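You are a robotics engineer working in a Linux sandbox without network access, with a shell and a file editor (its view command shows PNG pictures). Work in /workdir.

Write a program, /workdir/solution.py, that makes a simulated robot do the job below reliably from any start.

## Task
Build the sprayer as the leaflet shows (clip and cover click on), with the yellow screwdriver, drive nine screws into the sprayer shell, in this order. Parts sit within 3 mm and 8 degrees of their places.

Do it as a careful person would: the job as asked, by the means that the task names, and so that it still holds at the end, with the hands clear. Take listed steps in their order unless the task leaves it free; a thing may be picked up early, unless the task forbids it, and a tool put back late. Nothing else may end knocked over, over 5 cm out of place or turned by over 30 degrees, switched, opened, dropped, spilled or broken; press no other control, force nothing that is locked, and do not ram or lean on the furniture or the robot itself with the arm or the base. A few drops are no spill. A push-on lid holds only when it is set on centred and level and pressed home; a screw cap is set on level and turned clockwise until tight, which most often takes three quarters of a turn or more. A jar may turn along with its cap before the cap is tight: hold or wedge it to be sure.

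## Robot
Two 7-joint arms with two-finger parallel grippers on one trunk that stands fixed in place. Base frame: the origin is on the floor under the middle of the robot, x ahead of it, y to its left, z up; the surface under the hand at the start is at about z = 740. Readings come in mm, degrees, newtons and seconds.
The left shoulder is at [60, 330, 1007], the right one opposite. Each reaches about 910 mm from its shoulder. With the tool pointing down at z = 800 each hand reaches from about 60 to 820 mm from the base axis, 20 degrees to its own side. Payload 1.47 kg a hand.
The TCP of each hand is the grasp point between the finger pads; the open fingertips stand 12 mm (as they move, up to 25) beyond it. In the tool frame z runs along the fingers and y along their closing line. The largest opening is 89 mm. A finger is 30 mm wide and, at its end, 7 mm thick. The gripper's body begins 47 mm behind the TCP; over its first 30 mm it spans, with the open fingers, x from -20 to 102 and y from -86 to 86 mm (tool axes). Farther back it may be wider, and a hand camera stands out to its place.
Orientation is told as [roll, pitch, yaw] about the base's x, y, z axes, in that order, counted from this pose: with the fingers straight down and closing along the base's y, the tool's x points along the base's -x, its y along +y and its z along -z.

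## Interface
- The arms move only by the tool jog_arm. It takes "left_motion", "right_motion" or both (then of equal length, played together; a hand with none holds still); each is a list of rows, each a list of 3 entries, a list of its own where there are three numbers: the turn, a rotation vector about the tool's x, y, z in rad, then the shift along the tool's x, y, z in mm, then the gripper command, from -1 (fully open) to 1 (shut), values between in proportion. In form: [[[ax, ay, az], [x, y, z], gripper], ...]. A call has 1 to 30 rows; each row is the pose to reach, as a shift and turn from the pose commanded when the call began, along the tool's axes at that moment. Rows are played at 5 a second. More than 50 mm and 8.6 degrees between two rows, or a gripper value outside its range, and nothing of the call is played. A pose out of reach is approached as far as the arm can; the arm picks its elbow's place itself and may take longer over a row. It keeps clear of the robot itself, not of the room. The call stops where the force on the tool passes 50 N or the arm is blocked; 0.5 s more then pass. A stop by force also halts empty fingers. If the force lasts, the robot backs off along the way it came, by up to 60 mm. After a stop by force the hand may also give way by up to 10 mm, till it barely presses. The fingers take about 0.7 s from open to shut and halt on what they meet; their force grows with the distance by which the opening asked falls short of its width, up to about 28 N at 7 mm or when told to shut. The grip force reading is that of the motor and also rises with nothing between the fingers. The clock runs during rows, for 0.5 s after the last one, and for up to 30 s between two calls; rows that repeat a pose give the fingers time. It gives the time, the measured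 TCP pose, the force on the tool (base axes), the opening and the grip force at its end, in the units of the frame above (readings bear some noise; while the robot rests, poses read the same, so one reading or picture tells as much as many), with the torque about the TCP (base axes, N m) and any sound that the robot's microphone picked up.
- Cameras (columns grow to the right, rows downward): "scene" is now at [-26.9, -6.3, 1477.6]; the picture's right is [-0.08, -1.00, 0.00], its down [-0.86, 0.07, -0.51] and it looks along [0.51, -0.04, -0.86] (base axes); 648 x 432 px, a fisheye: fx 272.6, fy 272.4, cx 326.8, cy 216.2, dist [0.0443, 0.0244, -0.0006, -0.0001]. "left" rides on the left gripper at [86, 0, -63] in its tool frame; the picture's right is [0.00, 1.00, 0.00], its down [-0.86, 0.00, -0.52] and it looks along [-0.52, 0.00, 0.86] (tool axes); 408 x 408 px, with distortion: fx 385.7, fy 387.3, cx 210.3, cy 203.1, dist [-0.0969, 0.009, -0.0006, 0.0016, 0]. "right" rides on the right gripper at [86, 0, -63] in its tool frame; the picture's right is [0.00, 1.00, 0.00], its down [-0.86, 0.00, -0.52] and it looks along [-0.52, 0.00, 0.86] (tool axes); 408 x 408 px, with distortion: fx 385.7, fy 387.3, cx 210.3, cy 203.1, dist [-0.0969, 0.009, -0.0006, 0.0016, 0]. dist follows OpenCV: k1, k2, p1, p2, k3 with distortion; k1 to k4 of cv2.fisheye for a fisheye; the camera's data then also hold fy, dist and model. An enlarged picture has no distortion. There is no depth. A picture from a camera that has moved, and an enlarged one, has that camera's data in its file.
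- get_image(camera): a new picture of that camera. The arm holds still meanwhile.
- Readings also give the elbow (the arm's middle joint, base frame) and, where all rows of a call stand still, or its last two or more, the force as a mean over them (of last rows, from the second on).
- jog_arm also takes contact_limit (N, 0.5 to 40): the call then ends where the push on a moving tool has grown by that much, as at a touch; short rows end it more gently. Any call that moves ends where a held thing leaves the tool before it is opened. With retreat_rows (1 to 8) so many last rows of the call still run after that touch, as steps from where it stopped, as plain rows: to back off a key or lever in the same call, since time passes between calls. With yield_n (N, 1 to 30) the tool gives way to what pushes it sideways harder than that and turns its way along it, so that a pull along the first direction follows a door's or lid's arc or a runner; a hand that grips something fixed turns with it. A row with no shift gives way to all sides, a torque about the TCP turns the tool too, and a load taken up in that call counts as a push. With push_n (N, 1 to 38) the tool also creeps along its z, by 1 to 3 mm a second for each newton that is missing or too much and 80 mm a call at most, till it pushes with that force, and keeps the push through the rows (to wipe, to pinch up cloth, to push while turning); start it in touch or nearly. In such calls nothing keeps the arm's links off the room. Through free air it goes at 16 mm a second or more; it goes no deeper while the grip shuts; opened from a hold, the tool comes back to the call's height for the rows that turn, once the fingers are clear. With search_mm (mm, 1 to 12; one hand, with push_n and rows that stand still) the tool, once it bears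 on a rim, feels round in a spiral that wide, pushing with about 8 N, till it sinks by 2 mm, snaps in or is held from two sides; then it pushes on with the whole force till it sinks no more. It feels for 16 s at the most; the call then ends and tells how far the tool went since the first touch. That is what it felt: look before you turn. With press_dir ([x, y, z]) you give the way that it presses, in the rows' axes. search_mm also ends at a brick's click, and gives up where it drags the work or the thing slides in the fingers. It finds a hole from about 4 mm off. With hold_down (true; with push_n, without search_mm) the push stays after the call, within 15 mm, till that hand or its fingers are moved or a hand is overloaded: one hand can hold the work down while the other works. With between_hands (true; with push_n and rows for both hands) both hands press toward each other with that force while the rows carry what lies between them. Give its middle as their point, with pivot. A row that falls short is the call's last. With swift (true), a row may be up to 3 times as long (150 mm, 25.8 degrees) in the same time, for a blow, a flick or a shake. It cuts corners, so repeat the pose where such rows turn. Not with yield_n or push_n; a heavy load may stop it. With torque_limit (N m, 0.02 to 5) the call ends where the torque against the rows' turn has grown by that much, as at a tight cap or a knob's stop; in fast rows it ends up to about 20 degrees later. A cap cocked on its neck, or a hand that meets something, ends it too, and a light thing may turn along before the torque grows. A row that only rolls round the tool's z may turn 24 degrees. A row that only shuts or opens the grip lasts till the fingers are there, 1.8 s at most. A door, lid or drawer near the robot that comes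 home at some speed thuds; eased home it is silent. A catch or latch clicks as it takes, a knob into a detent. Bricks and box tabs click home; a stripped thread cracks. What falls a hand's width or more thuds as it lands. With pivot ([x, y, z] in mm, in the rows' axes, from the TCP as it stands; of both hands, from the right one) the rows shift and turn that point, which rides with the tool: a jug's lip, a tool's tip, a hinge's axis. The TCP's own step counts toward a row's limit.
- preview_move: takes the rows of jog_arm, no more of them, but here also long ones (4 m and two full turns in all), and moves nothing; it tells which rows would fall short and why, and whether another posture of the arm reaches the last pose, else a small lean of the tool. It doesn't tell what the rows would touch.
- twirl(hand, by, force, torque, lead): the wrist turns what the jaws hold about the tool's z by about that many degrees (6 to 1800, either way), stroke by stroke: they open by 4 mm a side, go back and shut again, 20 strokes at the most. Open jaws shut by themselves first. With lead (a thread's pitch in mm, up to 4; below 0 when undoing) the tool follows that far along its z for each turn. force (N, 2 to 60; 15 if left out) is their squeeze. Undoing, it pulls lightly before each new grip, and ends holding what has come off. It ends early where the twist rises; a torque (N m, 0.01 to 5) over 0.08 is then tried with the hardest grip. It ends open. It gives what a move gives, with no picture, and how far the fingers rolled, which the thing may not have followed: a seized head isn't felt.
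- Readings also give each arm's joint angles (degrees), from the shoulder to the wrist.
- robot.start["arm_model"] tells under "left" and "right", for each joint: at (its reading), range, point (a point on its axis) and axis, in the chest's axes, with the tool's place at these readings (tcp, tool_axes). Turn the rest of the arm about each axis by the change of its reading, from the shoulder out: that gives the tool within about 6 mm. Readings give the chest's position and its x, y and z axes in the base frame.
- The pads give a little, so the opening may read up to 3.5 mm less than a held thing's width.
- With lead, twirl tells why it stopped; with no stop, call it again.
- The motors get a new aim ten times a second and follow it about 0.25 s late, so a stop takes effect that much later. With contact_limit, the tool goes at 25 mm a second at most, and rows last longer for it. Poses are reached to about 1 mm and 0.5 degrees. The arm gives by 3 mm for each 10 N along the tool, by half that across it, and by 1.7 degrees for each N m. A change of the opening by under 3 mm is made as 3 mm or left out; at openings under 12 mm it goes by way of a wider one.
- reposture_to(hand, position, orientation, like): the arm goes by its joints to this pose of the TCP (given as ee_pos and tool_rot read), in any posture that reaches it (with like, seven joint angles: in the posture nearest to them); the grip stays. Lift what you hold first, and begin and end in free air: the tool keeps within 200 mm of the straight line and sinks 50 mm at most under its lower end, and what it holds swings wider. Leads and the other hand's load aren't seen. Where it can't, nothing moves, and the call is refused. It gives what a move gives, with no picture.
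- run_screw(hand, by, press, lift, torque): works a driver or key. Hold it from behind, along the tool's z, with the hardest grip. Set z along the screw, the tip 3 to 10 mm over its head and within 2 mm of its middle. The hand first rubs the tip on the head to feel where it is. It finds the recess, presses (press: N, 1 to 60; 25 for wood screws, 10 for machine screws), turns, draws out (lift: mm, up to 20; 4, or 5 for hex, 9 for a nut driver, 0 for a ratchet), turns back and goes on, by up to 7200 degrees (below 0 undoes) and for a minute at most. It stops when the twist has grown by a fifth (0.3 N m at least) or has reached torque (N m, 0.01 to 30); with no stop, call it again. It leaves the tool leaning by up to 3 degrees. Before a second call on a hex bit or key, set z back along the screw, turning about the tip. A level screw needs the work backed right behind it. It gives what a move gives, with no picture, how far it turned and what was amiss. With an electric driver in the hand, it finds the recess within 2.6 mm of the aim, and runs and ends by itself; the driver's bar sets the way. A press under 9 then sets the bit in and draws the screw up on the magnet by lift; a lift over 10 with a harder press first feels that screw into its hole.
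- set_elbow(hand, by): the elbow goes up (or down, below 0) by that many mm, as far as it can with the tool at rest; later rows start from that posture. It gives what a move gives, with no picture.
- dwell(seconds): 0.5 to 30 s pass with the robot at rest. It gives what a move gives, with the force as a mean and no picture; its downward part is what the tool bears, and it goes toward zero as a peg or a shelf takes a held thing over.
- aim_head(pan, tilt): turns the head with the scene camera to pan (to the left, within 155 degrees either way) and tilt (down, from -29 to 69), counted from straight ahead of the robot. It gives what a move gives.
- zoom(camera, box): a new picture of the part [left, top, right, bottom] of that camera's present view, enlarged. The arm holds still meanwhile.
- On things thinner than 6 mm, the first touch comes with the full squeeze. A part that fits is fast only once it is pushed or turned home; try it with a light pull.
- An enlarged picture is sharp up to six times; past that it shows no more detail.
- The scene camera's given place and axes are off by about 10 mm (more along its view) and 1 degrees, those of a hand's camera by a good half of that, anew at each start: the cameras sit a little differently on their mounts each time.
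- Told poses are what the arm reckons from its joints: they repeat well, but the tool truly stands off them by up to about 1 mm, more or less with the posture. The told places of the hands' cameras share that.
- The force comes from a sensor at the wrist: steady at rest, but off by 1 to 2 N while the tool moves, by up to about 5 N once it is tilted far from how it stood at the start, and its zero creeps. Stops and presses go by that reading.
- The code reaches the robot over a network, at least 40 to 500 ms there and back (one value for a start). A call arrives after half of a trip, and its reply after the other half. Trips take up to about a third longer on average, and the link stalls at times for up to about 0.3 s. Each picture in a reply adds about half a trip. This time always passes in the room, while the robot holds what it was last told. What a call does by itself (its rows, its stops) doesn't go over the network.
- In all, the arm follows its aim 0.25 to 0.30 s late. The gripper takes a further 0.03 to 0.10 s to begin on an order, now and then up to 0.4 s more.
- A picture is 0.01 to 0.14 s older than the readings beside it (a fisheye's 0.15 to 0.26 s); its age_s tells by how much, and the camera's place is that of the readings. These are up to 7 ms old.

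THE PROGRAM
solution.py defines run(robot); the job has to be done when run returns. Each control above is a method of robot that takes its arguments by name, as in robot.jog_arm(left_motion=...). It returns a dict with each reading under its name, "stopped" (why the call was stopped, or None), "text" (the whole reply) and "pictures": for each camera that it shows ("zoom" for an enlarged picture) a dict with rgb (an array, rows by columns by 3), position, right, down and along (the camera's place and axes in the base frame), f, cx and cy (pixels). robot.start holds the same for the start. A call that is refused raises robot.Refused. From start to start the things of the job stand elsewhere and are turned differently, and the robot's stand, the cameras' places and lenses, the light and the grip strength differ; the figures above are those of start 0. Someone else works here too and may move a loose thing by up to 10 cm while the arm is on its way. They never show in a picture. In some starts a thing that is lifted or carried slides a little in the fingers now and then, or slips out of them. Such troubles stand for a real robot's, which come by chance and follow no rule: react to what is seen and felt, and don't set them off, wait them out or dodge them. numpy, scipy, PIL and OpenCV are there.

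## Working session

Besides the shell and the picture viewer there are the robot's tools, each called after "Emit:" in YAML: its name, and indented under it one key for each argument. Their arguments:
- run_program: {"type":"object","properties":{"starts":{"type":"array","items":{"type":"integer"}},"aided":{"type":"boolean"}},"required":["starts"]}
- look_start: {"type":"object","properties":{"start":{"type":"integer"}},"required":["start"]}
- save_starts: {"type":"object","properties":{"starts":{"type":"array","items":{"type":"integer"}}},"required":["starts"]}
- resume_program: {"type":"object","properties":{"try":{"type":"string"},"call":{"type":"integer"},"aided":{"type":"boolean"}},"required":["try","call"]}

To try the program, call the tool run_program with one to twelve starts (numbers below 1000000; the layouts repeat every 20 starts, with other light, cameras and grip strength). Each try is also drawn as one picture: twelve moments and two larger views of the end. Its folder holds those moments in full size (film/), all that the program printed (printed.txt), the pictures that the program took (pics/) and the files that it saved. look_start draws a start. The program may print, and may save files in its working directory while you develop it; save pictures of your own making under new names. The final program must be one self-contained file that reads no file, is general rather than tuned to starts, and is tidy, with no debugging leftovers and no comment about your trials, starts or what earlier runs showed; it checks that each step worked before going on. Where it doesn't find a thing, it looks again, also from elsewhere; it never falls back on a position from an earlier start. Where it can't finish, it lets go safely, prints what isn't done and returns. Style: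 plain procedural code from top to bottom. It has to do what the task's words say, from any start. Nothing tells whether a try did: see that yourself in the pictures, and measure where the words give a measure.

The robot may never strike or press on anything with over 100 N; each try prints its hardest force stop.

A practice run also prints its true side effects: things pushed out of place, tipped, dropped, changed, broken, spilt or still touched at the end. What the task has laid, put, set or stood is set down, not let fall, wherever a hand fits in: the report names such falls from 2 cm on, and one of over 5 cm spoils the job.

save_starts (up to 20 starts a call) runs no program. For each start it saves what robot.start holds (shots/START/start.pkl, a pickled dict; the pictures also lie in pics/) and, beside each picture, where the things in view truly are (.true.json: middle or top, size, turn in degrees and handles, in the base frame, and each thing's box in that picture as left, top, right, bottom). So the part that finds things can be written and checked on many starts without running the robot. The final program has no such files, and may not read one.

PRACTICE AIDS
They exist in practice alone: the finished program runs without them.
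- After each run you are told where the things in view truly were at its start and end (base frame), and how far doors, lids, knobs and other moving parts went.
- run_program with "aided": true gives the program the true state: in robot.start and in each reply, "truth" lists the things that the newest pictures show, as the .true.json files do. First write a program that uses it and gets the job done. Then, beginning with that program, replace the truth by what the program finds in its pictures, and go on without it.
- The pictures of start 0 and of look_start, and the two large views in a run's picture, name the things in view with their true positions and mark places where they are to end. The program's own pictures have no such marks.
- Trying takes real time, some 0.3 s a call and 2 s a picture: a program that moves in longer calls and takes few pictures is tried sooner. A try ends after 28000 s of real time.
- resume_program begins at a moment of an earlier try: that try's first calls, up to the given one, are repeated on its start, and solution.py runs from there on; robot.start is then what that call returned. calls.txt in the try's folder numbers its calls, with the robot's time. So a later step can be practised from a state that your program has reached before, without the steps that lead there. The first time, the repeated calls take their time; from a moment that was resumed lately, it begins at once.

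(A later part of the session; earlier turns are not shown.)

Emit:
run_program:
  starts: [410,411,412,413,414,415,416,417,418,419]

```text
start 410: the program ran to its end; ended at 1667 s after 890 calls; force stops 0; side effects: none; picture: runs/056_start410/film.png
truly, at the start (base frame, mm): pump motor middle [634.0, 215.0, 760.0], turned -116.0 degrees; pump head middle [358.0, 58.0, 753.0], turned 98.0 degrees; green circuit board middle [596.0, 84.0, 763.0], turned -105.0 degrees; line filter middle [570.0, 232.0, 758.0], turned -116.0 degrees; brass jet middle [551.0, 164.0, 755.0], turned 75.0 degrees; blue lamp board middle [532.0, 98.0, 761.0], turned -105.0 degrees; red contact middle [511.0, 201.0, 762.0], turned -105.0 degrees; black contact middle [463.0, 214.0, 762.0], turned -105.0 degrees; sprayer cell middle [501.0, 262.0, 757.0], turned -105.0 degrees; teal micro switch middle [388.0, -37.0, 750.0], turned 52.0 degrees; orange motor clip middle [720.0, -74.0, 746.0], turned 24.0 degrees; sprayer cover middle [503.0, -456.0, 753.0], turned 109.0 degrees; yellow screwdriver middle [428.0, -213.0, 757.0], turned -177.0 degrees; sprayer shell middle [553.0, -150.0, 771.0], turned -90.0 degrees; grey parts board middle [541.0, 170.0, 749.0], turned -105.0 degrees
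truly, at the end (base frame, mm): pump motor middle [612.0, -73.0, 778.0], turned -77.0 degrees; pump head middle [612.0, -109.0, 778.0], turned -90.0 degrees; green circuit board middle [610.0, -148.0, 777.0], turned -90.0 degrees; line filter middle [612.0, -189.0, 778.0], turned -77.0 degrees; brass jet middle [612.0, -234.0, 778.0], turned -5.0 degrees; blue lamp board middle [612.0, -240.0, 781.0], turned -90.0 degrees; red contact middle [560.0, -74.0, 777.0], turned -90.0 degrees; black contact middle [487.0, -75.0, 777.0], turned -90.0 degrees; sprayer cell middle [524.0, -75.0, 780.0], turned -90.0 degrees; sprayer cover middle [553.0, -150.0, 791.0], turned -90.0 degrees; yellow screwdriver middle [426.0, -213.0, 757.0], turned -177.0 degrees; sprayer shell middle [553.0, -150.0, 771.0], turned -90.0 degrees

start 411: the program ran to its end; ended at 1228 s after 742 calls; force stops 0; side effects: none; picture: runs/056_start411/film.png
truly, at the start (base frame, mm): pump motor middle [519.0, 295.0, 760.0], turned -106.0 degrees; pump head middle [628.0, 152.0, 753.0], turned -36.0 degrees; green circuit board middle [505.0, 159.0, 763.0], turned -95.0 degrees; line filter middle [452.0, 301.0, 758.0], turned -106.0 degrees; brass jet middle [446.0, 230.0, 755.0], turned 86.0 degrees; blue lamp board middle [440.0, 161.0, 761.0], turned -95.0 degrees; red contact middle [401.0, 259.0, 762.0], turned -95.0 degrees; sprayer cell middle [380.0, 317.0, 757.0], turned -95.0 degrees; teal micro switch middle [330.0, -118.0, 750.0], turned 77.0 degrees; orange motor clip middle [365.0, 412.0, 746.0], turned -112.0 degrees; sprayer cover middle [540.0, -395.0, 753.0], turned 10.0 degrees; yellow screwdriver middle [484.0, -218.0, 757.0], turned -105.0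 degrees; sprayer shell middle [503.0, -50.0, 771.0], turned -90.0 degrees; grey parts board middle [436.0, 234.0, 749.0], turned -95.0 degrees; leaflet middle [774.0, 88.0, 873.0], turned -93.0 degrees
truly, at the end (base frame, mm): pump motor middle [563.0, 27.0, 778.0], turned -11.0 degrees; pump head middle [563.0, -8.0, 778.0], turned -90.0 degrees; green circuit board middle [560.0, -48.0, 777.0], turned -90.0 degrees; line filter middle [562.0, -88.0, 778.0], turned -68.0 degrees; brass jet middle [562.0, -134.0, 778.0], turned 15.0 degrees; blue lamp board middle [563.0, -140.0, 781.0], turned -90.0 degrees; red contact middle [509.0, 26.0, 777.0], turned -90.0 degrees; sprayer cell middle [474.0, 25.0, 780.0], turned -90.0 degrees; orange motor clip middle [563.0, 27.0, 784.0], turned -91.0 degrees; sprayer cover middle [503.0, -50.0, 791.0], turned -90.0 degrees; yellow screwdriver middle [483.0, -218.0, 757.0], turned -106.0 degrees; sprayer shell middle [503.0, -50.0, 771.0], turned -90.0 degrees; grey parts board middle [436.0, 234.0, 749.0], turned -95.0 degrees

start 412: the program ran to its end; ended at 1157 s after 717 calls; force stops 0; side effects: none; picture: runs/056_start412/film.png
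truly, at the start (base frame, mm): pump motor middle [545.0, 270.0, 760.0], turned -98.0 degrees; pump head middle [367.0, 337.0, 756.0], turned 50.0 degrees; green circuit board middle [537.0, 134.0, 763.0], turned -93.0 degrees; line filter middle [478.0, 273.0, 758.0], turned -98.0 degrees; brass jet middle [475.0, 202.0, 755.0], turned 87.0 degrees; red contact middle [428.0, 229.0, 762.0], turned -93.0 degrees; black contact middle [378.0, 232.0, 762.0], turned -93.0 degrees; sprayer cell middle [405.0, 287.0, 757.0], turned -93.0 degrees; teal micro switch middle [569.0, 213.0, 756.0], turned 112.0 degrees; sprayer cover middle [475.0, -418.0, 753.0], turned -104.0 degrees; yellow screwdriver middle [713.0, -312.0, 757.0], turned 129.0 degrees; sprayer shell middle [503.0, -100.0, 771.0], turned -90.0 degrees; grey parts board middle [465.0, 206.0, 749.0], turned -93.0 degrees; leaflet middle [801.0, 5.0, 873.0], turned -98.0 degrees
truly, at the end (base frame, mm): pump motor middle [563.0, -23.0, 778.0], turned -75.0 degrees; pump head middle [563.0, -59.0, 778.0], turned -90.0 degrees; green circuit board middle [561.0, -97.0, 777.0], turned -90.0 degrees; line filter middle [562.0, -138.0, 778.0], turned -76.0 degrees; brass jet middle [563.0, -184.0, 778.0], turned -13.0 degrees; red contact middle [508.0, -24.0, 777.0], turned -89.0 degrees; black contact middle [437.0, -24.0, 777.0], turned -92.0 degrees; sprayer cell middle [473.0, -24.0, 780.0], turned -90.0 degrees; teal micro switch middle [525.0, -62.0, 780.0], turned 90.0 degrees; sprayer cover middle [503.0, -99.0, 791.0], turned -90.0 degrees; yellow screwdriver middle [712.0, -311.0, 757.0], turned 130.0 degrees; sprayer shell middle [503.0, -100.0, 771.0], turned -90.0 degrees

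start 413: the program ran to its end; ended at 1302 s after 893 calls; force stops 0; side effects: none; picture: runs/056_start413/film.png
truly, at the start (base frame, mm): pump motor middle [483.0, 180.0, 760.0], turned -101.0 degrees; pump head middle [566.0, 97.0, 753.0], turned 60.0 degrees; green circuit board middle [481.0, 44.0, 763.0], turned -90.0 degrees; line filter middle [416.0, 181.0, 758.0], turned -101.0 degrees; brass jet middle [416.0, 110.0, 755.0], turned 90.0 degrees; blue lamp board middle [416.0, 41.0, 761.0], turned -90.0 degrees; red contact middle [368.0, 135.0, 762.0], turned -90.0 degrees; black contact middle [318.0, 135.0, 762.0], turned -90.0 degrees; sprayer cell middle [342.0, 191.0, 757.0], turned -90.0 degrees; sprayer cover middle [471.0, -460.0, 753.0], turned 170.0 degrees; yellow screwdriver middle [614.0, 2.0, 757.0], turned -170.0 degrees; sprayer shell middle [453.0, -150.0, 771.0], turned -90.0 degrees; motor stock box middle [763.0, 360.0, 770.0], turned -88.0 degrees; motor stock box middle [758.0, 450.0, 770.0], turned -93.0 degrees; grey parts board middle [406.0, 113.0, 749.0], turned -90.0 degrees; motor stock box middle [873.0, 280.0, 770.0], turned -89.0 degrees
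truly, at the end (base frame, mm): pump motor middle [513.0, -73.0, 778.0], turned -53.0 degrees; sprayer cover middle [453.0, -149.0, 791.0], turned -90.0 degrees; yellow screwdriver middle [612.0, -1.0, 757.0], turned -169.0 degrees; sprayer shell middle [453.0, -150.0, 771.0], turned -90.0 degrees

start 414: the program ran to its end; ended at 1268 s after 738 calls; force stops 0; side effects: none; picture: runs/056_start414/film.png
truly, at the start (base frame, mm): pump motor middle [648.0, 293.0, 760.0], turned -100.0 degrees; pump head middle [401.0, 280.0, 753.0], turned 36.0 degrees; green circuit board middle [646.0, 157.0, 763.0], turned -90.0 degrees; line filter middle [581.0, 293.0, 758.0], turned -100.0 degrees; brass jet middle [581.0, 222.0, 755.0], turned 91.0 degrees; blue lamp board middle [581.0, 153.0, 761.0], turned -90.0 degrees; red contact middle [533.0, 247.0, 762.0], turned -90.0 degrees; black contact middle [483.0, 247.0, 762.0], turned -90.0 degrees; sprayer cell middle [507.0, 303.0, 757.0], turned -90.0 degrees; teal micro switch middle [560.0, 356.0, 743.0], turned -169.0 degrees; orange motor clip middle [712.0, 279.0, 746.0], turned -35.0 degrees; sprayer cover middle [528.0, -335.0, 753.0], turned -90.0 degrees; yellow screwdriver middle [375.0, 18.0, 757.0], turned 161.0 degrees; sprayer shell middle [603.0, -50.0, 771.0], turned -90.0 degrees; grey parts board middle [571.0, 225.0, 749.0], turned -90.0 degrees
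truly, at the end (base frame, mm): pump motor middle [664.0, 26.0, 778.0], turned -75.0 degrees; pump head middle [663.0, -9.0, 778.0], turned -90.0 degrees; line filter middle [663.0, -89.0, 778.0], turned -75.0 degrees; brass jet middle [663.0, -134.0, 778.0], turned 15.0 degrees; red contact middle [610.0, 25.0, 777.0], turned -90.0 degrees; black contact middle [538.0, 25.0, 777.0], turned -90.0 degrees; sprayer cell middle [574.0, 25.0, 780.0], turned -90.0 degrees; teal micro switch middle [625.0, -13.0, 780.0], turned 90.0 degrees; orange motor clip middle [663.0, 27.0, 784.0], turned -89.0 degrees; sprayer cover middle [603.0, -49.0, 791.0], turned -90.0 degrees; yellow screwdriver middle [375.0, 19.0, 757.0], turned 161.0 degrees; sprayer shell middle [603.0, -50.0, 771.0], turned -90.0 degrees

start 415: the program ran to its end; ended at 1258 s after 741 calls; force stops 0; side effects: none; picture: runs/056_start415/film.png
truly, at the start (base frame, mm): pump motor middle [453.0, 230.0, 760.0], turned -84.0 degrees; pump head middle [586.0, 72.0, 753.0], turned 42.0 degrees; green circuit board middle [491.0, 100.0, 763.0], turned -73.0 degrees; line filter middle [389.0, 211.0, 758.0], turned -84.0 degrees; brass jet middle [410.0, 143.0, 755.0], turned 107.0 degrees; blue lamp board middle [430.0, 77.0, 761.0], turned -73.0 degrees; red contact middle [356.0, 153.0, 762.0], turned -73.0 degrees; black contact middle [308.0, 138.0, 762.0], turned -73.0 degrees; sprayer cell middle [315.0, 199.0, 757.0], turned -73.0 degrees; orange motor clip middle [621.0, 129.0, 746.0], turned 57.0 degrees; sprayer cover middle [477.0, -475.0, 753.0], turned -149.0 degrees; yellow screwdriver middle [621.0, -124.0, 757.0], turned 7.0 degrees; sprayer shell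 middle [453.0, -150.0, 771.0], turned -90.0 degrees; grey parts board middle [399.0, 143.0, 749.0], turned -73.0 degrees; leaflet middle [769.0, 2.0, 873.0], turned -92.0 degrees
truly, at the end (base frame, mm): pump motor middle [513.0, -74.0, 778.0], turned -76.0 degrees; pump head middle [513.0, -109.0, 778.0], turned -90.0 degrees; green circuit board middle [511.0, -148.0, 777.0], turned -90.0 degrees; line filter middle [513.0, -189.0, 778.0], turned -77.0 degrees; brass jet middle [514.0, -233.0, 778.0], turned -21.0 degrees; blue lamp board middle [513.0, -240.0, 781.0], turned -90.0 degrees; red contact middle [458.0, -75.0, 777.0], turned -90.0 degrees; black contact middle [387.0, -75.0, 777.0], turned -90.0 degrees; sprayer cell middle [423.0, -75.0, 780.0], turned -90.0 degrees; orange motor clip middle [513.0, -73.0, 784.0], turned -90.0 degrees; sprayer cover middle [453.0, -150.0, 791.0], turned -90.0 degrees; yellow screwdriver middle [621.0, -124.0, 757.0], turned 7.0 degrees; sprayer shell middle [453.0, -150.0, 771.0], turned -90.0 degrees

start 416: the program ran to its end; ended at 1431 s after 802 calls; force stops 0; side effects: none; picture: runs/056_start416/film.png
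truly, at the start (base frame, mm): pump motor middle [548.0, 235.0, 760.0], turned -108.0 degrees; pump head middle [658.0, -116.0, 753.0], turned -66.0 degrees; green circuit board middle [531.0, 100.0, 763.0], turned -96.0 degrees; line filter middle [482.0, 242.0, 758.0], turned -108.0 degrees; brass jet middle [474.0, 172.0, 755.0], turned 84.0 degrees; blue lamp board middle [466.0, 103.0, 761.0], turned -96.0 degrees; red contact middle [429.0, 202.0, 762.0], turned -96.0 degrees; black contact middle [379.0, 208.0, 762.0], turned -96.0 degrees; sprayer cell middle [409.0, 260.0, 757.0], turned -96.0 degrees; teal micro switch middle [625.0, 181.0, 750.0], turned 165.0 degrees; orange motor clip middle [591.0, 240.0, 750.0], turned -6.0 degrees; sprayer cover middle [562.0, -488.0, 753.0], turned 35.0 degrees; yellow screwdriver middle [435.0, -276.0, 757.0], turned -52.0 degrees; sprayer shell middle [503.0, -100.0, 771.0], turned -90.0 degrees; grey parts board middle [464.0, 176.0, 749.0], turned -96.0 degrees
truly, at the end (base frame, mm): pump motor middle [563.0, -23.0, 778.0], turned -77.0 degrees; green circuit board middle [561.0, -97.0, 777.0], turned -90.0 degrees; line filter middle [564.0, -139.0, 778.0], turned -77.0 degrees; brass jet middle [563.0, -184.0, 778.0], turned -1.0 degrees; blue lamp board middle [563.0, -190.0, 781.0], turned -90.0 degrees; red contact middle [509.0, -25.0, 777.0], turned -90.0 degrees; black contact middle [438.0, -25.0, 777.0], turned -90.0 degrees; sprayer cell middle [473.0, -25.0, 780.0], turned -90.0 degrees; teal micro switch middle [525.0, -63.0, 780.0], turned -90.0 degrees; orange motor clip middle [563.0, -23.0, 784.0], turned -89.0 degrees; sprayer cover middle [503.0, -99.0, 791.0], turned -90.0 degrees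; yellow screwdriver middle [434.0, -276.0, 757.0], turned -52.0 degrees; sprayer shell middle [503.0, -100.0, 771.0], turned -90.0 degrees

start 417: the program ran to its end; ended at 1196 s after 805 calls; force stops 0; side effects: none; picture: runs/056_start417/film.png
truly, at the start (base frame, mm): pump motor middle [476.0, 293.0, 760.0], turned -103.0 degrees; pump head middle [276.0, -39.0, 753.0], turned -67.0 degrees; green circuit board middle [469.0, 157.0, 763.0], turned -92.0 degrees; line filter middle [409.0, 296.0, 758.0], turned -103.0 degrees; brass jet middle [407.0, 225.0, 755.0], turned 89.0 degrees; blue lamp board middle [404.0, 156.0, 761.0], turned -92.0 degrees; red contact middle [360.0, 251.0, 762.0], turned -92.0 degrees; black contact middle [310.0, 253.0, 762.0], turned -92.0 degrees; sprayer cell middle [336.0, 308.0, 757.0], turned -92.0 degrees; teal micro switch middle [445.0, 231.0, 756.0], turned 105.0 degrees; orange motor clip middle [568.0, 369.0, 746.0], turned 24.0 degrees; sprayer cover middle [378.0, -438.0, 753.0], turned -11.0 degrees; yellow screwdriver middle [589.0, -342.0, 757.0], turned -17.0 degrees; sprayer shell middle [453.0, -50.0, 771.0], turned -90.0 degrees; grey parts board middle [396.0, 228.0, 749.0], turned -92.0 degrees; leaflet middle [736.0, 33.0, 873.0], turned -88.0 degrees
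truly, at the end (base frame, mm): pump motor middle [513.0, 27.0, 778.0], turned -79.0 degrees; green circuit board middle [510.0, -47.0, 777.0], turned -90.0 degrees; line filter middle [512.0, -88.0, 778.0], turned -79.0 degrees; brass jet middle [513.0, -133.0, 778.0], turned -41.0 degrees; blue lamp board middle [513.0, -140.0, 781.0], turned -90.0 degrees; red contact middle [459.0, 25.0, 777.0], turned -90.0 degrees; black contact middle [387.0, 26.0, 777.0], turned -90.0 degrees; sprayer cell middle [424.0, 26.0, 780.0], turned -90.0 degrees; teal micro switch middle [474.0, -13.0, 780.0], turned -90.0 degrees; orange motor clip middle [513.0, 27.0, 784.0], turned -90.0 degrees; sprayer cover middle [453.0, -49.0, 791.0], turned -90.0 degrees; yellow screwdriver middle [589.0, -340.0, 757.0], turned -17.0 degrees; sprayer shell middle [453.0, -50.0, 771.0], turned -90.0 degrees; grey parts board middle [396.0, 228.0, 749.0], turned -92.0 degrees

start 418: the program ran to its end; ended at 1298 s after 884 calls; force stops 0; side effects: none; picture: runs/056_start418/film.png
truly, at the start (base frame, mm): pump motor middle [617.0, 243.0, 760.0], turned -93.0 degrees; pump head middle [747.0, -12.0, 753.0], turned 107.0 degrees; green circuit board middle [632.0, 108.0, 763.0], turned -83.0 degrees; line filter middle [551.0, 235.0, 758.0], turned -93.0 degrees; brass jet middle [560.0, 165.0, 755.0], turned 98.0 degrees; blue lamp board middle [568.0, 96.0, 761.0], turned -83.0 degrees; red contact middle [509.0, 183.0, 762.0], turned -83.0 degrees; black contact middle [459.0, 177.0, 762.0], turned -83.0 degrees; sprayer cell middle [476.0, 236.0, 757.0], turned -83.0 degrees; teal micro switch middle [563.0, 303.0, 750.0], turned 177.0 degrees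; orange motor clip middle [805.0, 5.0, 746.0], turned -161.0 degrees; sprayer cover middle [496.0, -409.0, 753.0], turned -89.0 degrees; yellow screwdriver middle [656.0, -373.0, 757.0], turned -2.0 degrees; sprayer shell middle [603.0, -100.0, 771.0], turned -90.0 degrees; grey parts board middle [549.0, 166.0, 749.0], turned -83.0 degrees
truly, at the end (base frame, mm): pump motor middle [663.0, -23.0, 778.0], turned -72.0 degrees; green circuit board middle [661.0, -98.0, 777.0], turned -91.0 degrees; line filter middle [663.0, -138.0, 778.0], turned -73.0 degrees; brass jet middle [663.0, -184.0, 778.0], turned 17.0 degrees; blue lamp board middle [662.0, -190.0, 781.0], turned -90.0 degrees; red contact middle [609.0, -25.0, 777.0], turned -90.0 degrees; black contact middle [537.0, -24.0, 777.0], turned -90.0 degrees; sprayer cell middle [574.0, -24.0, 780.0], turned -90.0 degrees; teal micro switch middle [624.0, -63.0, 780.0], turned -90.0 degrees; sprayer cover middle [603.0, -99.0, 791.0], turned -90.0 degrees; yellow screwdriver middle [656.0, -373.0, 757.0], turned -3.0 degrees; sprayer shell middle [603.0, -99.0, 771.0], turned -90.0 degrees

start 419: the program ran to its end; ended at 1323 s after 835 calls; force stops 0; side effects: none; picture: runs/056_start419/film.png
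truly, at the start (base frame, mm): pump motor middle [610.0, 285.0, 760.0], turned -92.0 degrees; pump head middle [780.0, 76.0, 753.0], turned 72.0 degrees; green circuit board middle [629.0, 151.0, 763.0], turned -81.0 degrees; line filter middle [544.0, 275.0, 758.0], turned -92.0 degrees; brass jet middle [555.0, 205.0, 755.0], turned 100.0 degrees; blue lamp board middle [565.0, 137.0, 761.0], turned -81.0 degrees; red contact middle [503.0, 222.0, 762.0], turned -81.0 degrees; black contact middle [454.0, 214.0, 762.0], turned -81.0 degrees; sprayer cell middle [469.0, 273.0, 757.0], turned -81.0 degrees; teal micro switch middle [678.0, 51.0, 743.0], turned 8.0 degrees; orange motor clip middle [420.0, -31.0, 746.0], turned -33.0 degrees; sprayer cover middle [553.0, -383.0, 753.0], turned 89.0 degrees; yellow screwdriver middle [432.0, -108.0, 760.0], turned 84.0 degrees; sprayer shell middle [603.0, -100.0, 771.0], turned -90.0 degrees; grey parts board middle [544.0, 206.0, 749.0], turned -81.0 degrees
truly, at the end (base frame, mm): pump motor middle [663.0, -23.0, 778.0], turned -78.0 degrees; pump head middle [662.0, -59.0, 778.0], turned -90.0 degrees; green circuit board middle [661.0, -97.0, 777.0], turned -90.0 degrees; line filter middle [662.0, -138.0, 778.0], turned -78.0 degrees; brass jet middle [663.0, -183.0, 778.0], turned -33.0 degrees; blue lamp board middle [662.0, -190.0, 781.0], turned -90.0 degrees; red contact middle [608.0, -25.0, 777.0], turned -90.0 degrees; black contact middle [537.0, -24.0, 777.0], turned -90.0 degrees; sprayer cell middle [573.0, -25.0, 780.0], turned -90.0 degrees; sprayer cover middle [603.0, -99.0, 791.0], turned -90.0 degrees; yellow screwdriver middle [430.0, -106.0, 760.0], turned 83.0 degrees; sprayer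 shell middle [603.0, -100.0, 771.0], turned -90.0 degrees
```

```bash
cd /workdir; python tools/summ.py 056 | grep -v "watch cost\|plan clip\|level False" | cut -c1-200; cat runs/056_*/printed.txt
```

```text
## 056_start410
   clip | TROUBLE the right hand was stopped on its way: stopped in row 14 (right hand): the held thing left the tool; the commanded pose is now the measured one 290.9
   clip | let go: the clip has slipped out of the fingers
   clip | spots clip scene [[529.88, 5.52, 748.0], [511.72, -0.52, 748.0]] near [496.96, 3.52, 782.53]
   clip | via (450, 260, 940) False
   clip | refused
   cell | TROUBLE the left hand was stopped on its way: stopped in row 6 (left hand): the held thing left the tool; the commanded pose is now the measured one 797.0
   cell | let go: the cell has slipped out of the fingers
   cell | spots cell scene [[487.05, 159.61, 754.11]] near [511.71, 88.96, 802.31]
   cover | placed cover 1 16.15 [0.22, 0.36, 16.32]
   cover | placed cover 2 9.55 [0.26, 1.58, 9.62]
   cover | placed cover 3 16.05 [-0.26, -1.03, 16.1]
   cover | placed cover 4 14.95 [0.68, 0.01, 15.04]
   cover | placed cover 5 1.45 [-0.63, -0.31, 1.45]
   screws | TROUBLE the right hand was stopped on its way: stopped in row 2 (right hand): the held thing left the tool; the commanded pose is now the measured one 1275.7
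   screws | let go: the driver has slipped out of the fingers
   screws | spots driver right [[429.45, -235.56, 748.0]] near [428.28, -213.02, 820.16]
   screws | DONE ['screws'] 1666.8 267.86
   screws min 0.59
## 056_start411
   screws | DONE ['screws'] 1228.1 210.77
   screws min 0.39
## 056_start412
   screws | well 8 1 depth 7.72
   screws | DONE ['screws'] 1156.9 196.61
   screws min 0.40
## 056_start413
   head | plan head left False 1.79 28 0.0 hold [0
   clip | inspect clip left 1.38 [435.3, 321.96, 743.07] [-107.05, -88.06, -45.07] moved [3.1, 1.25] ground [0
   filter | TROUBLE the filter has moved 394.3
   filter | TROUBLE the filter has moved 416.7
   switch | placed switch 1 -0.09 [-0.15, 0.05, -0.1]
   cover | placed cover 1 16.73 [0.12, -0.38, 16.73]
   cover | placed cover 2 14.13 [-0.34, 0.95, 14.25]
   cover | placed cover 3 13.73 [0.41, -1.02, 13.81]
   cover | placed cover 4 15.03 [1.38, -0.65, 15.03]
   cover | placed cover 5 14.63 [-0.55, -0.46, 14.73]
   cover | placed cover 6 15.13 [1.11, 0.03, 15.18]
   cover | placed cover 7 12.83 [-0.64, -0.1, 13.05]
   cover | placed cover 8 15.93 [0.34, -0.08, 15.9]
   cover | placed cover 9 9.03 [0.54, 2.42, 9.0]
   cover | placed cover 10 15.03 [0.84, -1.91, 15.01]
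   cover | placed cover 11 12.83 [1.6, -0.74, 13.0]
   cover | placed cover 12 1.83 [-1.77, 0.7, 1.8]
   screws | well 8 1 depth 0.11
   screws | well 8 2 depth 7.91
   screws | DONE ['screws'] 1301.7 272.33
   screws min 0.33
## 056_start414
   switch | inspect switch left 1.34 [561.13, 356.05, 742.84] [10.73, -0.3, -89.69] moved [0.21, 1.45] ground [0
   switch | plan switch left False 6.51 20 0.0 hold 
   screws | DONE ['screws'] 1268.2 179.42
   screws min 0.42
## 056_start415
   screws | DONE ['screws'] 1257.6 206.54
   screws min 0.54
## 056_start416
   cover | placed cover 1 16.47 [-0.4, 0.1, 16.61]
   cover | placed cover 2 9.77 [-0.35, 1.7, 9.78]
   cover | placed cover 3 17.97 [-0.65, -1.03, 18.0]
   cover | placed cover 4 17.27 [0.88, -1.32, 17.4]
   cover | placed cover 5 15.57 [-0.43, 0.43, 15.71]
   cover | placed cover 6 1.87 [0.5, 0.53, 1.91]
   screws | TROUBLE the right hand was stopped on its way: stopped in row 3 (right hand): the held thing left the tool; the commanded pose is now the measured one 1070.2
   screws | let go: the driver has slipped out of the fingers
   screws | spots driver right [[445.35, -262.39, 748.0]] near [436.03, -261.04, 785.73]
   screws | DONE ['screws'] 1430.9 205.36
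   screws min 0.39
## 056_start417
   clip | placed clip 1 2.88 [0.23, -0.2, 2.87]
   black | placed black 1 0.07 [0.36, -0.26, 0.08]
   switch | placed switch 1 -0.16 [0.42, -0.06, -0.15]
   cover | placed cover 1 1.79 [0.14, 0.2, 1.78]
   screws | DONE ['screws'] 1196.1 177.87
   screws min 0.51
## 056_start418
   head | plan head right False 2.08 28 0.0 hold [
   head | placed head 1 -0.12 [0.55, -0.21, -0.12]
   clip | TROUBLE the fingers missed the clip 334.0
   clip | inspect clip left -0.37 [825.71, 0.63, 748.63] [0.64, -1.63, 1.6] moved [20.43, 89.51] ground [0.23,
   clip | spots clip scene [[738.37, -22.6, 748.0]] near [805.94, 5.04, 746.0]
   green | placed green 1 0.23 [0.32, 0.36, 0.26]
   screws | DONE ['screws'] 1297.6 241.24
   screws min 0.54
## 056_start419
   head | plan head left False 2.14 28 0.0 hold [0
   green | placed green 1 -0.14 [0.67, 0.06, -0.17]
   lamp | seated lamp right 1.05 [0.11, 0.06, 0.22] [-0.2, 0.02, 0.17]
   switch | plan switch left False 7.77 20 0.0 hold 
   screws | DONE ['screws'] 1323.0 220.91
   screws min 0.49
```

```bash
cd /workdir; for d in runs/0{38,39,41,52,53,55,56}_start*; do awk -v d=$(basename $d) '/plan cover/{on=1; printf "%s %s ", d, $3} on&&/anchor/&&n<2{printf "a%s ",$3; n++} on&&/watch cover/&&!w{printf "w%s slid %s %s%s%s ",$3,$5,$6,$7,$8; w=1} on&&/placed cover/{k=$3; if(k==0) first=$4} /===== screws/{print "first", first, "tries", k+1; exit}' $d/out.txt; done
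```

```text
038_start41 right a1.47 a2.32 w0.84 slid 2.67 [2.69,0.06,-0.09] first 9.46 tries 2
038_start42 left a2.42 a2.23 w0.96 slid 0.33 [-0.27,-0.18,-0.04] first 1.76 tries 1
038_start43 right a1.84 a3.04 w0.84 slid 0.88 [-0.56,0.26,-0.49] first 14.14 tries 2
038_start44 right a1.47 a2.13 w0.96 slid 0.99 [-0.56,-0.83,0.09] first 1.42 tries 1
038_start45 right a1.88 a3.16 w0.96 slid 2.03 [-1.54,1.25,-0.37] first 14.89 tries 2
038_start46 right a3.08 a2.55 w0.96 slid 1.71 [1.13,1.29,0.1] first 15.94 tries 2
038_start47 right a3.31 a2.6 w0.96 slid 1.34 [-0.21,1.28,-0.29] first 17.21 tries 2
038_start48 right a2.29 a2.36 w0.96 slid 1.79 [0.84,1.12,-0.57] first 1.79 tries 1
038_start49 left a1.97 a2.19 w0.84 slid 0.51 [-0.47,0.08,-0.19] first 2.15 tries 1
038_start51 right a1.68 a2.77 w1.08 slid 0.87 [0.52,-0.62,0.21] first 1.45 tries 1
039_start52 right a1.38 a2.22 w0.96 slid 1.55 [-1.05,1.15,-0.12] first 9.82 tries 2
039_start53 right a1.73 a2.74 w1.08 slid 0.92 [0.86,0.28,-0.07] 039_start53 left first 2.28 tries 1
039_start55 right a1.71 a3.75 w1.08 slid 0.87 [-0.01,-0.77,-0.21] first 15.34 tries 2
039_start56 right a1.63 a2.62 w1.08 slid 1.39 [-0.59,1.23,-0.22] first 1.77 tries 1
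039_start57 right a0.96 a1.09 w1.2 slid 1.09 [0.58,0.52,-0.78] first 1.88 tries 1
039_start58 right 039_start58 right a3.7 a2.99 w0.96 slid 1.13 [0.72,0.57,-0.53] first 1.96 tries 1
039_start60 right a1.95 a2.99 w0.96 slid 0.85 [0.81,-0.1,0.11] first 1.68 tries 1
039_start62 left a1.86 a1.9 w0.84 slid 0.53 [-0.5,-0.01,-0.24] first 12.75 tries 2
039_start68 right a2.29 a3.05 w0.84 slid 1.06 [0.86,-0.06,-0.49] first 1.36 tries 1
041_start66 right a1.26 a1.73 w0.84 slid 1.01 [-0.93,0.1,-0.02] 041_start66 left first 2.88 tries 1
041_start67 right a1.85 a2.44 w0.84 slid 0.42 [-0.29,-0.04,-0.27] first 1.89 tries 1
041_start72 right a1.34 a2.62 w1.08 slid 0.4 [0.15,-0.06,0.16] first 1.69 tries 1
041_start74 right a1.54 a2.25 w0.96 slid 0.93 [0.84,-0.18,-0.21] first 1.56 tries 1
041_start77 right a2.19 a3.36 w0.88 slid 0.85 [-0.66,-0.42,-0.32] first 1.72 tries 1
041_start79 right a1.83 a2.74 w0.96 slid 2.14 [2.01,0.32,-0.55] first 1.91 tries 1
041_start81 right a1.75 a2.54 w0.72 slid 0.27 [-0.05,-0.23,0.07] first 1.41 tries 1
041_start88 right a1.4 a2.02 w0.72 slid 1.38 [-1.27,0.0,-0.24] first 1.9 tries 1
052_start234 right a1.24 a2.11 w1.08 slid 0.69 [0.1,0.03,0.67] first 1.09 tries 1
052_start242 left a1.43 a1.13 w0.64 slid 0.34 [-0.07,-0.02,-0.4] first 1.24 tries 1
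052_start246 right a1.57 a3.14 w1.2 slid 0.7 [0.32,0.5,-0.04] first 1.67 tries 1
052_start248 right a2.53 a2.68 w0.6 slid 1.05 [0.9,0.07,-0.43] first 1.65 tries 1
052_start285 right a1.75 a2.63 w0.96 slid 1.09 [-0.98,-0.13,-0.47] first 1.85 tries 1
052_start305 right a1.85 a3.15 w0.96 slid 2.54 [2.41,0.78,-0.15] first 14.88 tries 2
052_start318 right a1.87 a2.61 w0.96 slid 0.87 [0.65,-0.07,-0.58] first 14.99 tries 3
052_start55 right a2.02 a3.78 w1.08 slid 0.38 [-0.02,-0.02,-0.13] first 1.51 tries 1
053_start168 right a3.27 a2.78 w0.84 slid 2.11 [2.04,-0.06,0.35] first 1.23 tries 1
053_start242 left a1.32 a1.46 w0.72 slid 0.84 [-0.67,-0.4,-0.36] first 13.93 tries 9
055_start404 right a2.43 a2.27 w0.96 slid 1.49 [-0.01,1.28,-0.63] first 1.64 tries 1
056_start410 right a1.56 a2.6 w0.6 slid 1.1 [-0.99,0.07,0.46] first 15.95 tries 6
056_start411 right a1.0 a1.68 w0.96 slid 1.84 [-1.73,-0.49,0.98] first 1.04 tries 1
056_start412 right a1.48 a3.09 w0.96 slid 0.51 [0.38,-0.02,-0.17] first 1.64 tries 1
056_start413 right a0.87 a1.68 w0.48 slid 2.93 [-2.1,-0.03,2.34] first 14.93 tries 13
056_start414 right a1.96 a3.39 w0.84 slid 0.83 [0.02,-0.73,0.28] first 1.66 tries 1
056_start415 right a1.75 a3.87 w1.08 slid 1.35 [-0.42,1.17,-0.29] first 1.59 tries 1
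056_start416 right a1.9 a2.74 w1.08 slid 0.33 [0.05,0.01,-0.29] first 14.61 tries 7
056_start417 right a2.1 a3.61 w1.2 slid 1.71 [-1.27,-1.21,-0.22] first 15.72 tries 2
056_start418 right a1.3 a1.67 w0.64 slid 0.89 [0.72,-0.52,-0.06] first 1.23 tries 1
056_start419 right a2.44 a2.59 w1.08 slid 1.91 [1.85,0.14,0.34] first 1.09 tries 1
```

```bash
cd /workdir; awk '/plan cover/,/===== screws/' runs/056_start413/out.txt | grep -v "reposture\|   ->\|home\|lower" | cut -c1-200; grep "refit shell" runs/056_start41[036]/out.txt; grep -h "seated cover" runs/056_start41[036]/out.txt
```

```text
 plan cover right True 0.55 15 0.0 hold [-9.5, -20.0, 13.77] [0.0, -0.0, -1.0] tool z [0.0, 0.0, -1.0] goal [452.76, -150.65, 791.17] [-0.0, 0.0, 1.0]
  hover 1.6 [0.65, 0.1, -0.0] 0.0
  width 14.8 15 27.9 [1.4, -0.3, 0.5]
   anchor left 0.87 [-0.25, 3.04, -3.11]
   anchor left 1.68 [3.14, 1.43, -1.53]
   watch cost 0.59 2
   fits [0.4, 0.48, 0.4, 0.32, 0.32, 0.32, 0.32, 0.32, 0.4, 0.48, 0.48, 0.48]
   fits [0.48, 0.48, 0.48, 0.48, 0.48, 0.32, 0.32, 0.4, 0.48, 0.48, 0.48, 0.48]
   watch cover 0.48 slid 2.93 [-2.1, -0.03, 2.34] [1.0, 1.15, 0.37]  [452.99, -150.19, 831.08] [450.88, -150.16, 828.74]
   placed cover 0 14.93 [-0.23, -0.21, 15.03]
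   anchor left 0.92 [-1.82, 2.23, -1.68]
   anchor left 1.4 [2.69, 0.63, -1.9]
   watch cost 0.59 2
   fits [0.48, 0.48, 0.48, 0.36, 0.36, 0.6, 0.6, 0.36, 0.36, 0.36, 0.36, 0.48]
   fits [0.6, 0.48, 0.48, 0.48, 0.6, 0.6, 0.48, 0.36, 0.48, 0.48, 0.48, 0.6]
   watch cover 0.6 slid 3.17 [-1.43, -0.01, -0.31] [-1.32, 2.0, 0.06]  [452.88, -150.03, 831.2] [451.44, -150.03, 831.5]
   placed cover 1 16.73 [0.12, -0.38, 16.73]
   placed cover 2 14.13 [-0.34, 0.95, 14.25]
   placed cover 3 13.73 [0.41, -1.02, 13.81]
   placed cover 4 15.03 [1.38, -0.65, 15.03]
   placed cover 5 14.63 [-0.55, -0.46, 14.73]
   placed cover 6 15.13 [1.11, 0.03, 15.18]
   placed cover 7 12.83 [-0.64, -0.1, 13.05]
   anchor left 1.0 [-1.88, 2.01, -1.92]
   anchor left 1.77 [2.2, 0.78, -1.69]
   watch cost 0.6 2
   fits [0.48, 0.48, 0.48, 0.48, 0.36, 0.48, 0.6, 0.48, 0.48, 0.6, 0.6, 0.6]
   fits [0.6, 0.48, 0.48, 0.48, 0.48, 0.6, 0.36, 0.48, 0.48, 0.48, 0.6, 0.6]
   watch cover 0.6 slid 3.72 [-1.23, -0.02, -0.32] [-1.45, 2.8, 0.15]  [452.8, -150.03, 831.07] [451.58, -150.01, 831.39]
   placed cover 8 15.93 [0.34, -0.08, 15.9]
   placed cover 9 9.03 [0.54, 2.42, 9.0]
   placed cover 10 15.03 [0.84, -1.91, 15.01]
   placed cover 11 12.83 [1.6, -0.74, 13.0]
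   placed cover 12 1.83 [-1.77, 0.7, 1.8]
 seated cover right 2 [-0.75, -0.45, 2.22] [-0.21, -0.11, 0.03]
      > None HEARD snap
 seated cover right 2 [-0.48, -0.95, 0.7] [-0.29, -0.25, -0.08]
CHECKPOINT screws 719 988.6
===== screws 988.6 191.2
runs/056_start410/out.txt: refit shell 2 [-0.17, 0.02, 0.0] 0.01 [552.29, -150.53, 771.65]
runs/056_start410/out.txt: refit shell 2 [0.2, -0.14, -0.0] 0.1 [552.49, -150.67, 771.65]
runs/056_start413/out.txt: refit shell 2 [0.1, 0.03, 0.01] 0.42 [452.47, -150.47, 771.66]
runs/056_start413/out.txt: refit shell 2 [0.29, -0.18, 0.01] 0.13 [452.77, -150.65, 771.67]
runs/056_start416/out.txt: refit shell 2 [0.22, -0.35, 0.0] 0.12 [502.92, -100.53, 771.65]
runs/056_start416/out.txt: refit shell 2 [0.2, 0.32, -0.0] 0.09 [503.12, -100.21, 771.65]
 seated cover right 2 [-0.63, -0.57, 1.34] [0.13, -0.01, 0.02]
 seated cover right 2 [-0.51, -0.47, 0.19] [-0.1, 0.06, -0.03]
 seated cover right 2 [-0.75, -0.45, 2.22] [-0.21, -0.11, 0.03]
 seated cover right 2 [-0.48, -0.95, 0.7] [-0.29, -0.25, -0.08]
 seated cover right 2.0 [-0.23, 0.28, 1.28] [-0.23, -0.13, 0.12]
 seated cover right 2 [-0.54, -0.35, 0.85] [-0.35, -0.12, 0.17]
```

```bash
cd /workdir; head -22 runs/056_start413/out.txt | cut -c1-170; grep "anchor\|hover" runs/056_start413/out.txt | awk '{printf "%s; ", $0} END{print ""}' | tr -s ' ' | cut -c1-3000; for d in runs/0{41,52,53,56}_start*; do python - $d <<'E'
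import sys,re,numpy as np
o={'left':[],'right':[]}
for l in open(sys.argv[1]+'/out.txt'):
    m=re.match(r'\s+anchor (\w+) ([\d.]+) (\[.*\])',l)
    if m and float(m[2])>2: o[m[1]].append(np.linalg.norm(eval(m[3])))
print(sys.argv[1][5:],*['%s n%d med %.2f max %.2f'%(h,len(v),np.median(v),max(v)) if v else h+' -' for h,v in o.items()])
E
done
```

```text
reposture left [108.8, -43.3, -82.0, 99.6, -42.7, 88.4, -148.8] [0.4, 3.88, 0.04, 102.64, 0.11, 73.48, -179.49] [558.4, 325.8, 1025.9]
   -> [-51.5, 6.2, 54.6, 102.8, -5.2, 73.5, -175.3] (np.float64(0.4999999999998801), np.float64(0.24502017006511378))
found shell 8.55
balance scene [0.95, 0.96, 0.93]
reposture left [-97.1, -44.8, 122.2, 61.8, 37.5, 100.4, -175.3] [51.15, 32.91, 1.11, 64.33, 3.2, 92.08, -158.0] [410.02, -142.4, 1002.94]
   -> [52.0, 32.8, -0.2, 64.4, 3.8, 92.0, -158.4] (np.float64(0.11267526856367172), np.float64(0.12019984603861542))
balance left [0.9, 0.93, 0.95]
balance right [0.97, 0.98, 0.97]
found nest 0.49000000953674316 [460.0, -152.0, 771.65] -90.12 [7.77, 0.0] next 0.23000000417232513
found cover 8.88
found driver 1.66 [614.88, 0.88, 756.2]
found holder 1.4 [552.3, -340.63, 774.26]
found cell 1.14 [1004.18, -411.67, 756.9]
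found cell 1.8 [342.67, 190.3, 757.0]
found leaflet 0.5099999904632568 [788.49, -41.68, 0.0] -91.0
found clip 1.82 [435.82, 321.96, 746.13]
found switch 1.67 [256.59, 160.66, 750.29]
found head 1.85 [566.4, 96.12, 753.36]
CHECKPOINT shell 91 71.9
===== shell 71.9 20.7
CHECKPOINT motor 91 71.9
===== motor 71.9 20.72
 hover 1.7 [-1.53, 1.0, 0.0] 0.0; anchor right 4.28 [0.68, 0.26, 0.73]; anchor right 3.23 [0.52, -0.09, 0.17]; hover 1.66 [0.63, 0.26, 0.0] 0.0; hover 1.62 [0.33, -0.04, 0.0] 0.0; anchor left 1.56 [-0.2, -1.04, -0.66]; anchor left 2.68 [-1.74, 1.45, -0.65]; hover 1.43 [0.64, 0.29, 0.0] 0.0; hover 1.46 [0.68, -0.36, 0.0] 0.0; anchor left 1.8 [-2.3, 2.17, -1.77]; anchor left 2.05 [1.35, 1.75, -2.16]; anchor right 3.49 [0.23, 1.11, -0.14]; anchor right 3.95 [0.34, 0.41, 0.17]; anchor right 3.56 [-0.6, 0.14, 0.34]; anchor right 3.35 [0.17, -0.06, 0.17]; anchor right 3.21 [-0.22, 0.12, -0.0]; hover 1.69 [-3.01, 0.26, 0.0] 0.0; hover 1.72 [-3.14, 0.81, 0.0] 0.0; hover 1.81 [-0.72, 0.3, 0.0] 0.0; anchor right 3.2 [-0.18, -0.0, 0.17]; anchor right 2.8 [0.07, -0.36, 0.34]; hover 1.68 [-0.1, -0.44, -0.0] 0.0; anchor right 4.62 [0.19, -0.31, 0.34]; anchor right 4.15 [-0.09, 0.23, -0.0]; hover 1.86 [-0.1, -0.45, 0.0] 0.0; anchor right 3.18 [-0.42, -0.45, 0.34]; anchor right 3.73 [-0.55, 0.24, 0.51]; hover 1.76 [-0.35, 0.42, 0.0] 0.0; anchor right 2.42 [-0.44, -0.05, 0.34]; anchor right 3.05 [0.0, 0.0, 0.0]; hover 1.94 [0.17, -0.63, -0.0] 0.0; anchor right 2.71 [0.01, -0.5, -0.0]; anchor right 2.37 [-0.03, -0.18, 0.17]; hover 1.71 [-0.19, 0.27, -0.0] 0.0; anchor right 4.52 [1.15, 0.27, 0.47]; anchor right 3.38 [1.26, -0.02, 0.17]; hover 1.9 [-0.07, 0.23, 0.0] 0.0; anchor right 3.55 [0.93, 0.77, 0.59]; anchor right 3.39 [1.26, -0.02, 0.17]; hover 1.92 [-0.37, -0.47, 0.0] 0.0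; anchor left 1.25 [-2.03, 1.79, -0.85]; anchor left 1.71 [2.54, -0.22, -3.12]; anchor right 2.39 [1.25, -0.19, -0.14]; anchor left 1.35 [-1.17, 1.76, -1.45]; anchor left 1.75 [2.53, -0.32, -2.88]; anchor right 2.55 [1.0, 0.03, -0.02]; anchor right 3.71 [0.74, -0.12, -0.0]; anchor right 4.05 [0.42, 0.26, -0.26]; anchor right 4.03 [0.74, 0.02, 0.72]; anchor right 2.41 [0.99, -0.16, -0.0]; anchor right 2.68 [0.52, 0.1, 0.17]; anchor right 3.11 [-0.0, 0.25, -0.0]; anchor right 5.44 [0.2, 0.08, -0.13]; anchor right 4.29 [0.18, -0.31, 0.34]; anchor right 3.0 [-0.42, -0.45, 0.34]; anchor right 3.12 [-0.19, 0.25, 0.17]; anchor right 3.97 [0.16, 0.19, -0.0]; anchor right 2.38 [-0.53, 0.09, 0.17]; anchor right 2.98 [0.63, 0.77, 0.56]; anchor right 3.61 [0.24, 0.71, -0.0]; anchor right 4.32 [1.06, 0.43, 0.55]; anchor right 4.19 [0.63, 0.77, 0.56]; anchor right 4.1 [0.49, -0.08, 0.0]; anchor right 4.34 [0.5, 0.89, -0.18]; anchor right 4.03 [0.33, 0.41, -0.17]; anchor right 4.81 [0.22, -0.22, 0.17]; hover 1.6 [0.65, 0.1, -0.0] 0.0; anchor left 0.87 [-0.25, 3.04, -3.11]; anchor left 1.68 [3.14, 1.43, -1.53]; anchor left 0.92 [-1.82, 2.23, -1.68]; anchor left 1.4 [2.69, 0.63, -1.9]; anchor left 1.0 [-1.88, 2.01, -1.92]; anchor left 1.77 [2.2, 0.78, -1.69]; hover 1.83 [-0.11, -0.76, 0.0] 0.0; anchor left 1.61 [2.65, 1.6, -1.32]; anchor left 2.17 [2.99, 0.57, 0.24]; anchor left 1.63 [2.6, -0.39, -0.83]; anchor left 1.74 [3.04, 1.27, -1.08]; anchor left 1.62 [-1.02, 1.8, 0.73]; anchor left 0.02 [2.99, 2.52,
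041_start66 left n8 med 1.07 max 1.68 right n37 med 1.15 max 2.26
041_start67 left n25 med 0.36 max 2.19 right n29 med 0.26 max 1.14
041_start72 left n22 med 0.63 max 1.35 right n27 med 0.79 max 1.50
041_start74 left n32 med 0.56 max 1.80 right n19 med 0.35 max 1.15
041_start77 left n26 med 0.53 max 1.28 right n25 med 0.50 max 1.12
041_start79 left n18 med 1.02 max 2.42 right n36 med 0.77 max 1.35
041_start81 left n26 med 0.91 max 1.28 right n28 med 0.85 max 1.50
041_start88 left n9 med 1.11 max 1.96 right n40 med 1.03 max 1.50
052_start168 left n3 med 0.56 max 1.06 right n2 med 0.25 max 0.25
052_start234 left n30 med 1.01 max 1.89 right n14 med 1.04 max 1.82
052_start242 left n43 med 0.56 max 1.28 right n7 med 0.35 max 1.06
052_start246 left n14 med 1.07 max 2.03 right n41 med 0.50 max 1.27
052_start248 left n23 med 0.56 max 1.81 right n42 med 0.56 max 1.35
052_start285 left n17 med 0.90 max 1.74 right n31 med 0.50 max 1.15
052_start305 left n24 med 0.50 max 1.34 right n29 med 0.79 max 1.25
052_start318 left n23 med 0.90 max 1.77 right n40 med 0.85 max 1.60
052_start55 left n13 med 0.90 max 1.50 right n34 med 0.56 max 1.25
053_start168 left n34 med 1.35 max 2.15 right n43 med 0.56 max 1.46
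053_start242 left n38 med 0.56 max 1.23 right n15 med 0.90 max 1.50
056_start410 left n21 med 0.50 max 1.81 right n32 med 0.25 max 1.06
056_start411 left n7 med 1.34 max 1.58 right n34 med 0.35 max 1.46
056_start412 left n22 med 0.35 max 2.55 right n21 med 0.36 max 1.15
056_start413 left n3 med 3.05 max 3.09 right n43 med 0.56 max 1.34
056_start414 left n25 med 0.56 max 1.42 right n24 med 0.26 max 1.35
056_start415 left n19 med 0.79 max 1.25 right n33 med 0.35 max 1.14
056_start416 left n21 med 0.79 max 2.03 right n30 med 0.56 max 1.22
056_start417 left n32 med 0.56 max 1.35 right n25 med 0.35 max 0.90
056_start418 left n18 med 0.71 max 2.36 right n37 med 0.79 max 1.44
056_start419 left n20 med 0.67 max 2.06 right n35 med 0.56 max 1.50
```

```bash
cd /workdir && ls && ls src tools && wc -l src/* && ls runs | tail -5
```

```text
__pycache__
kin0.py
lib0.py
pics
runs
shots
solution.py
src
start0
tools
src:
10_base.py
12_solids.py
15_models.py
20_holes.py
30_calibrate.py
40_fit.py
45_search.py
50_bench.py
60_plan.py
70_steps.py
80_run.py
dev.py

tools:
build.sh
chk.py
ed.py
expo.py
final.py
final_042.py
final_054.py
geo.py
lib.py
mont.py
off.py
searches.py
strip.py
summ.py
truth.py
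vis.py
wells.py
   442 src/10_base.py
    72 src/12_solids.py
   126 src/15_models.py
    27 src/20_holes.py
   145 src/30_calibrate.py
   179 src/40_fit.py
   157 src/45_search.py
   285 src/50_bench.py
   257 src/60_plan.py
   652 src/70_steps.py
    60 src/80_run.py
    48 src/dev.py
  2450 total
056_start415
056_start416
056_start417
056_start418
056_start419
```

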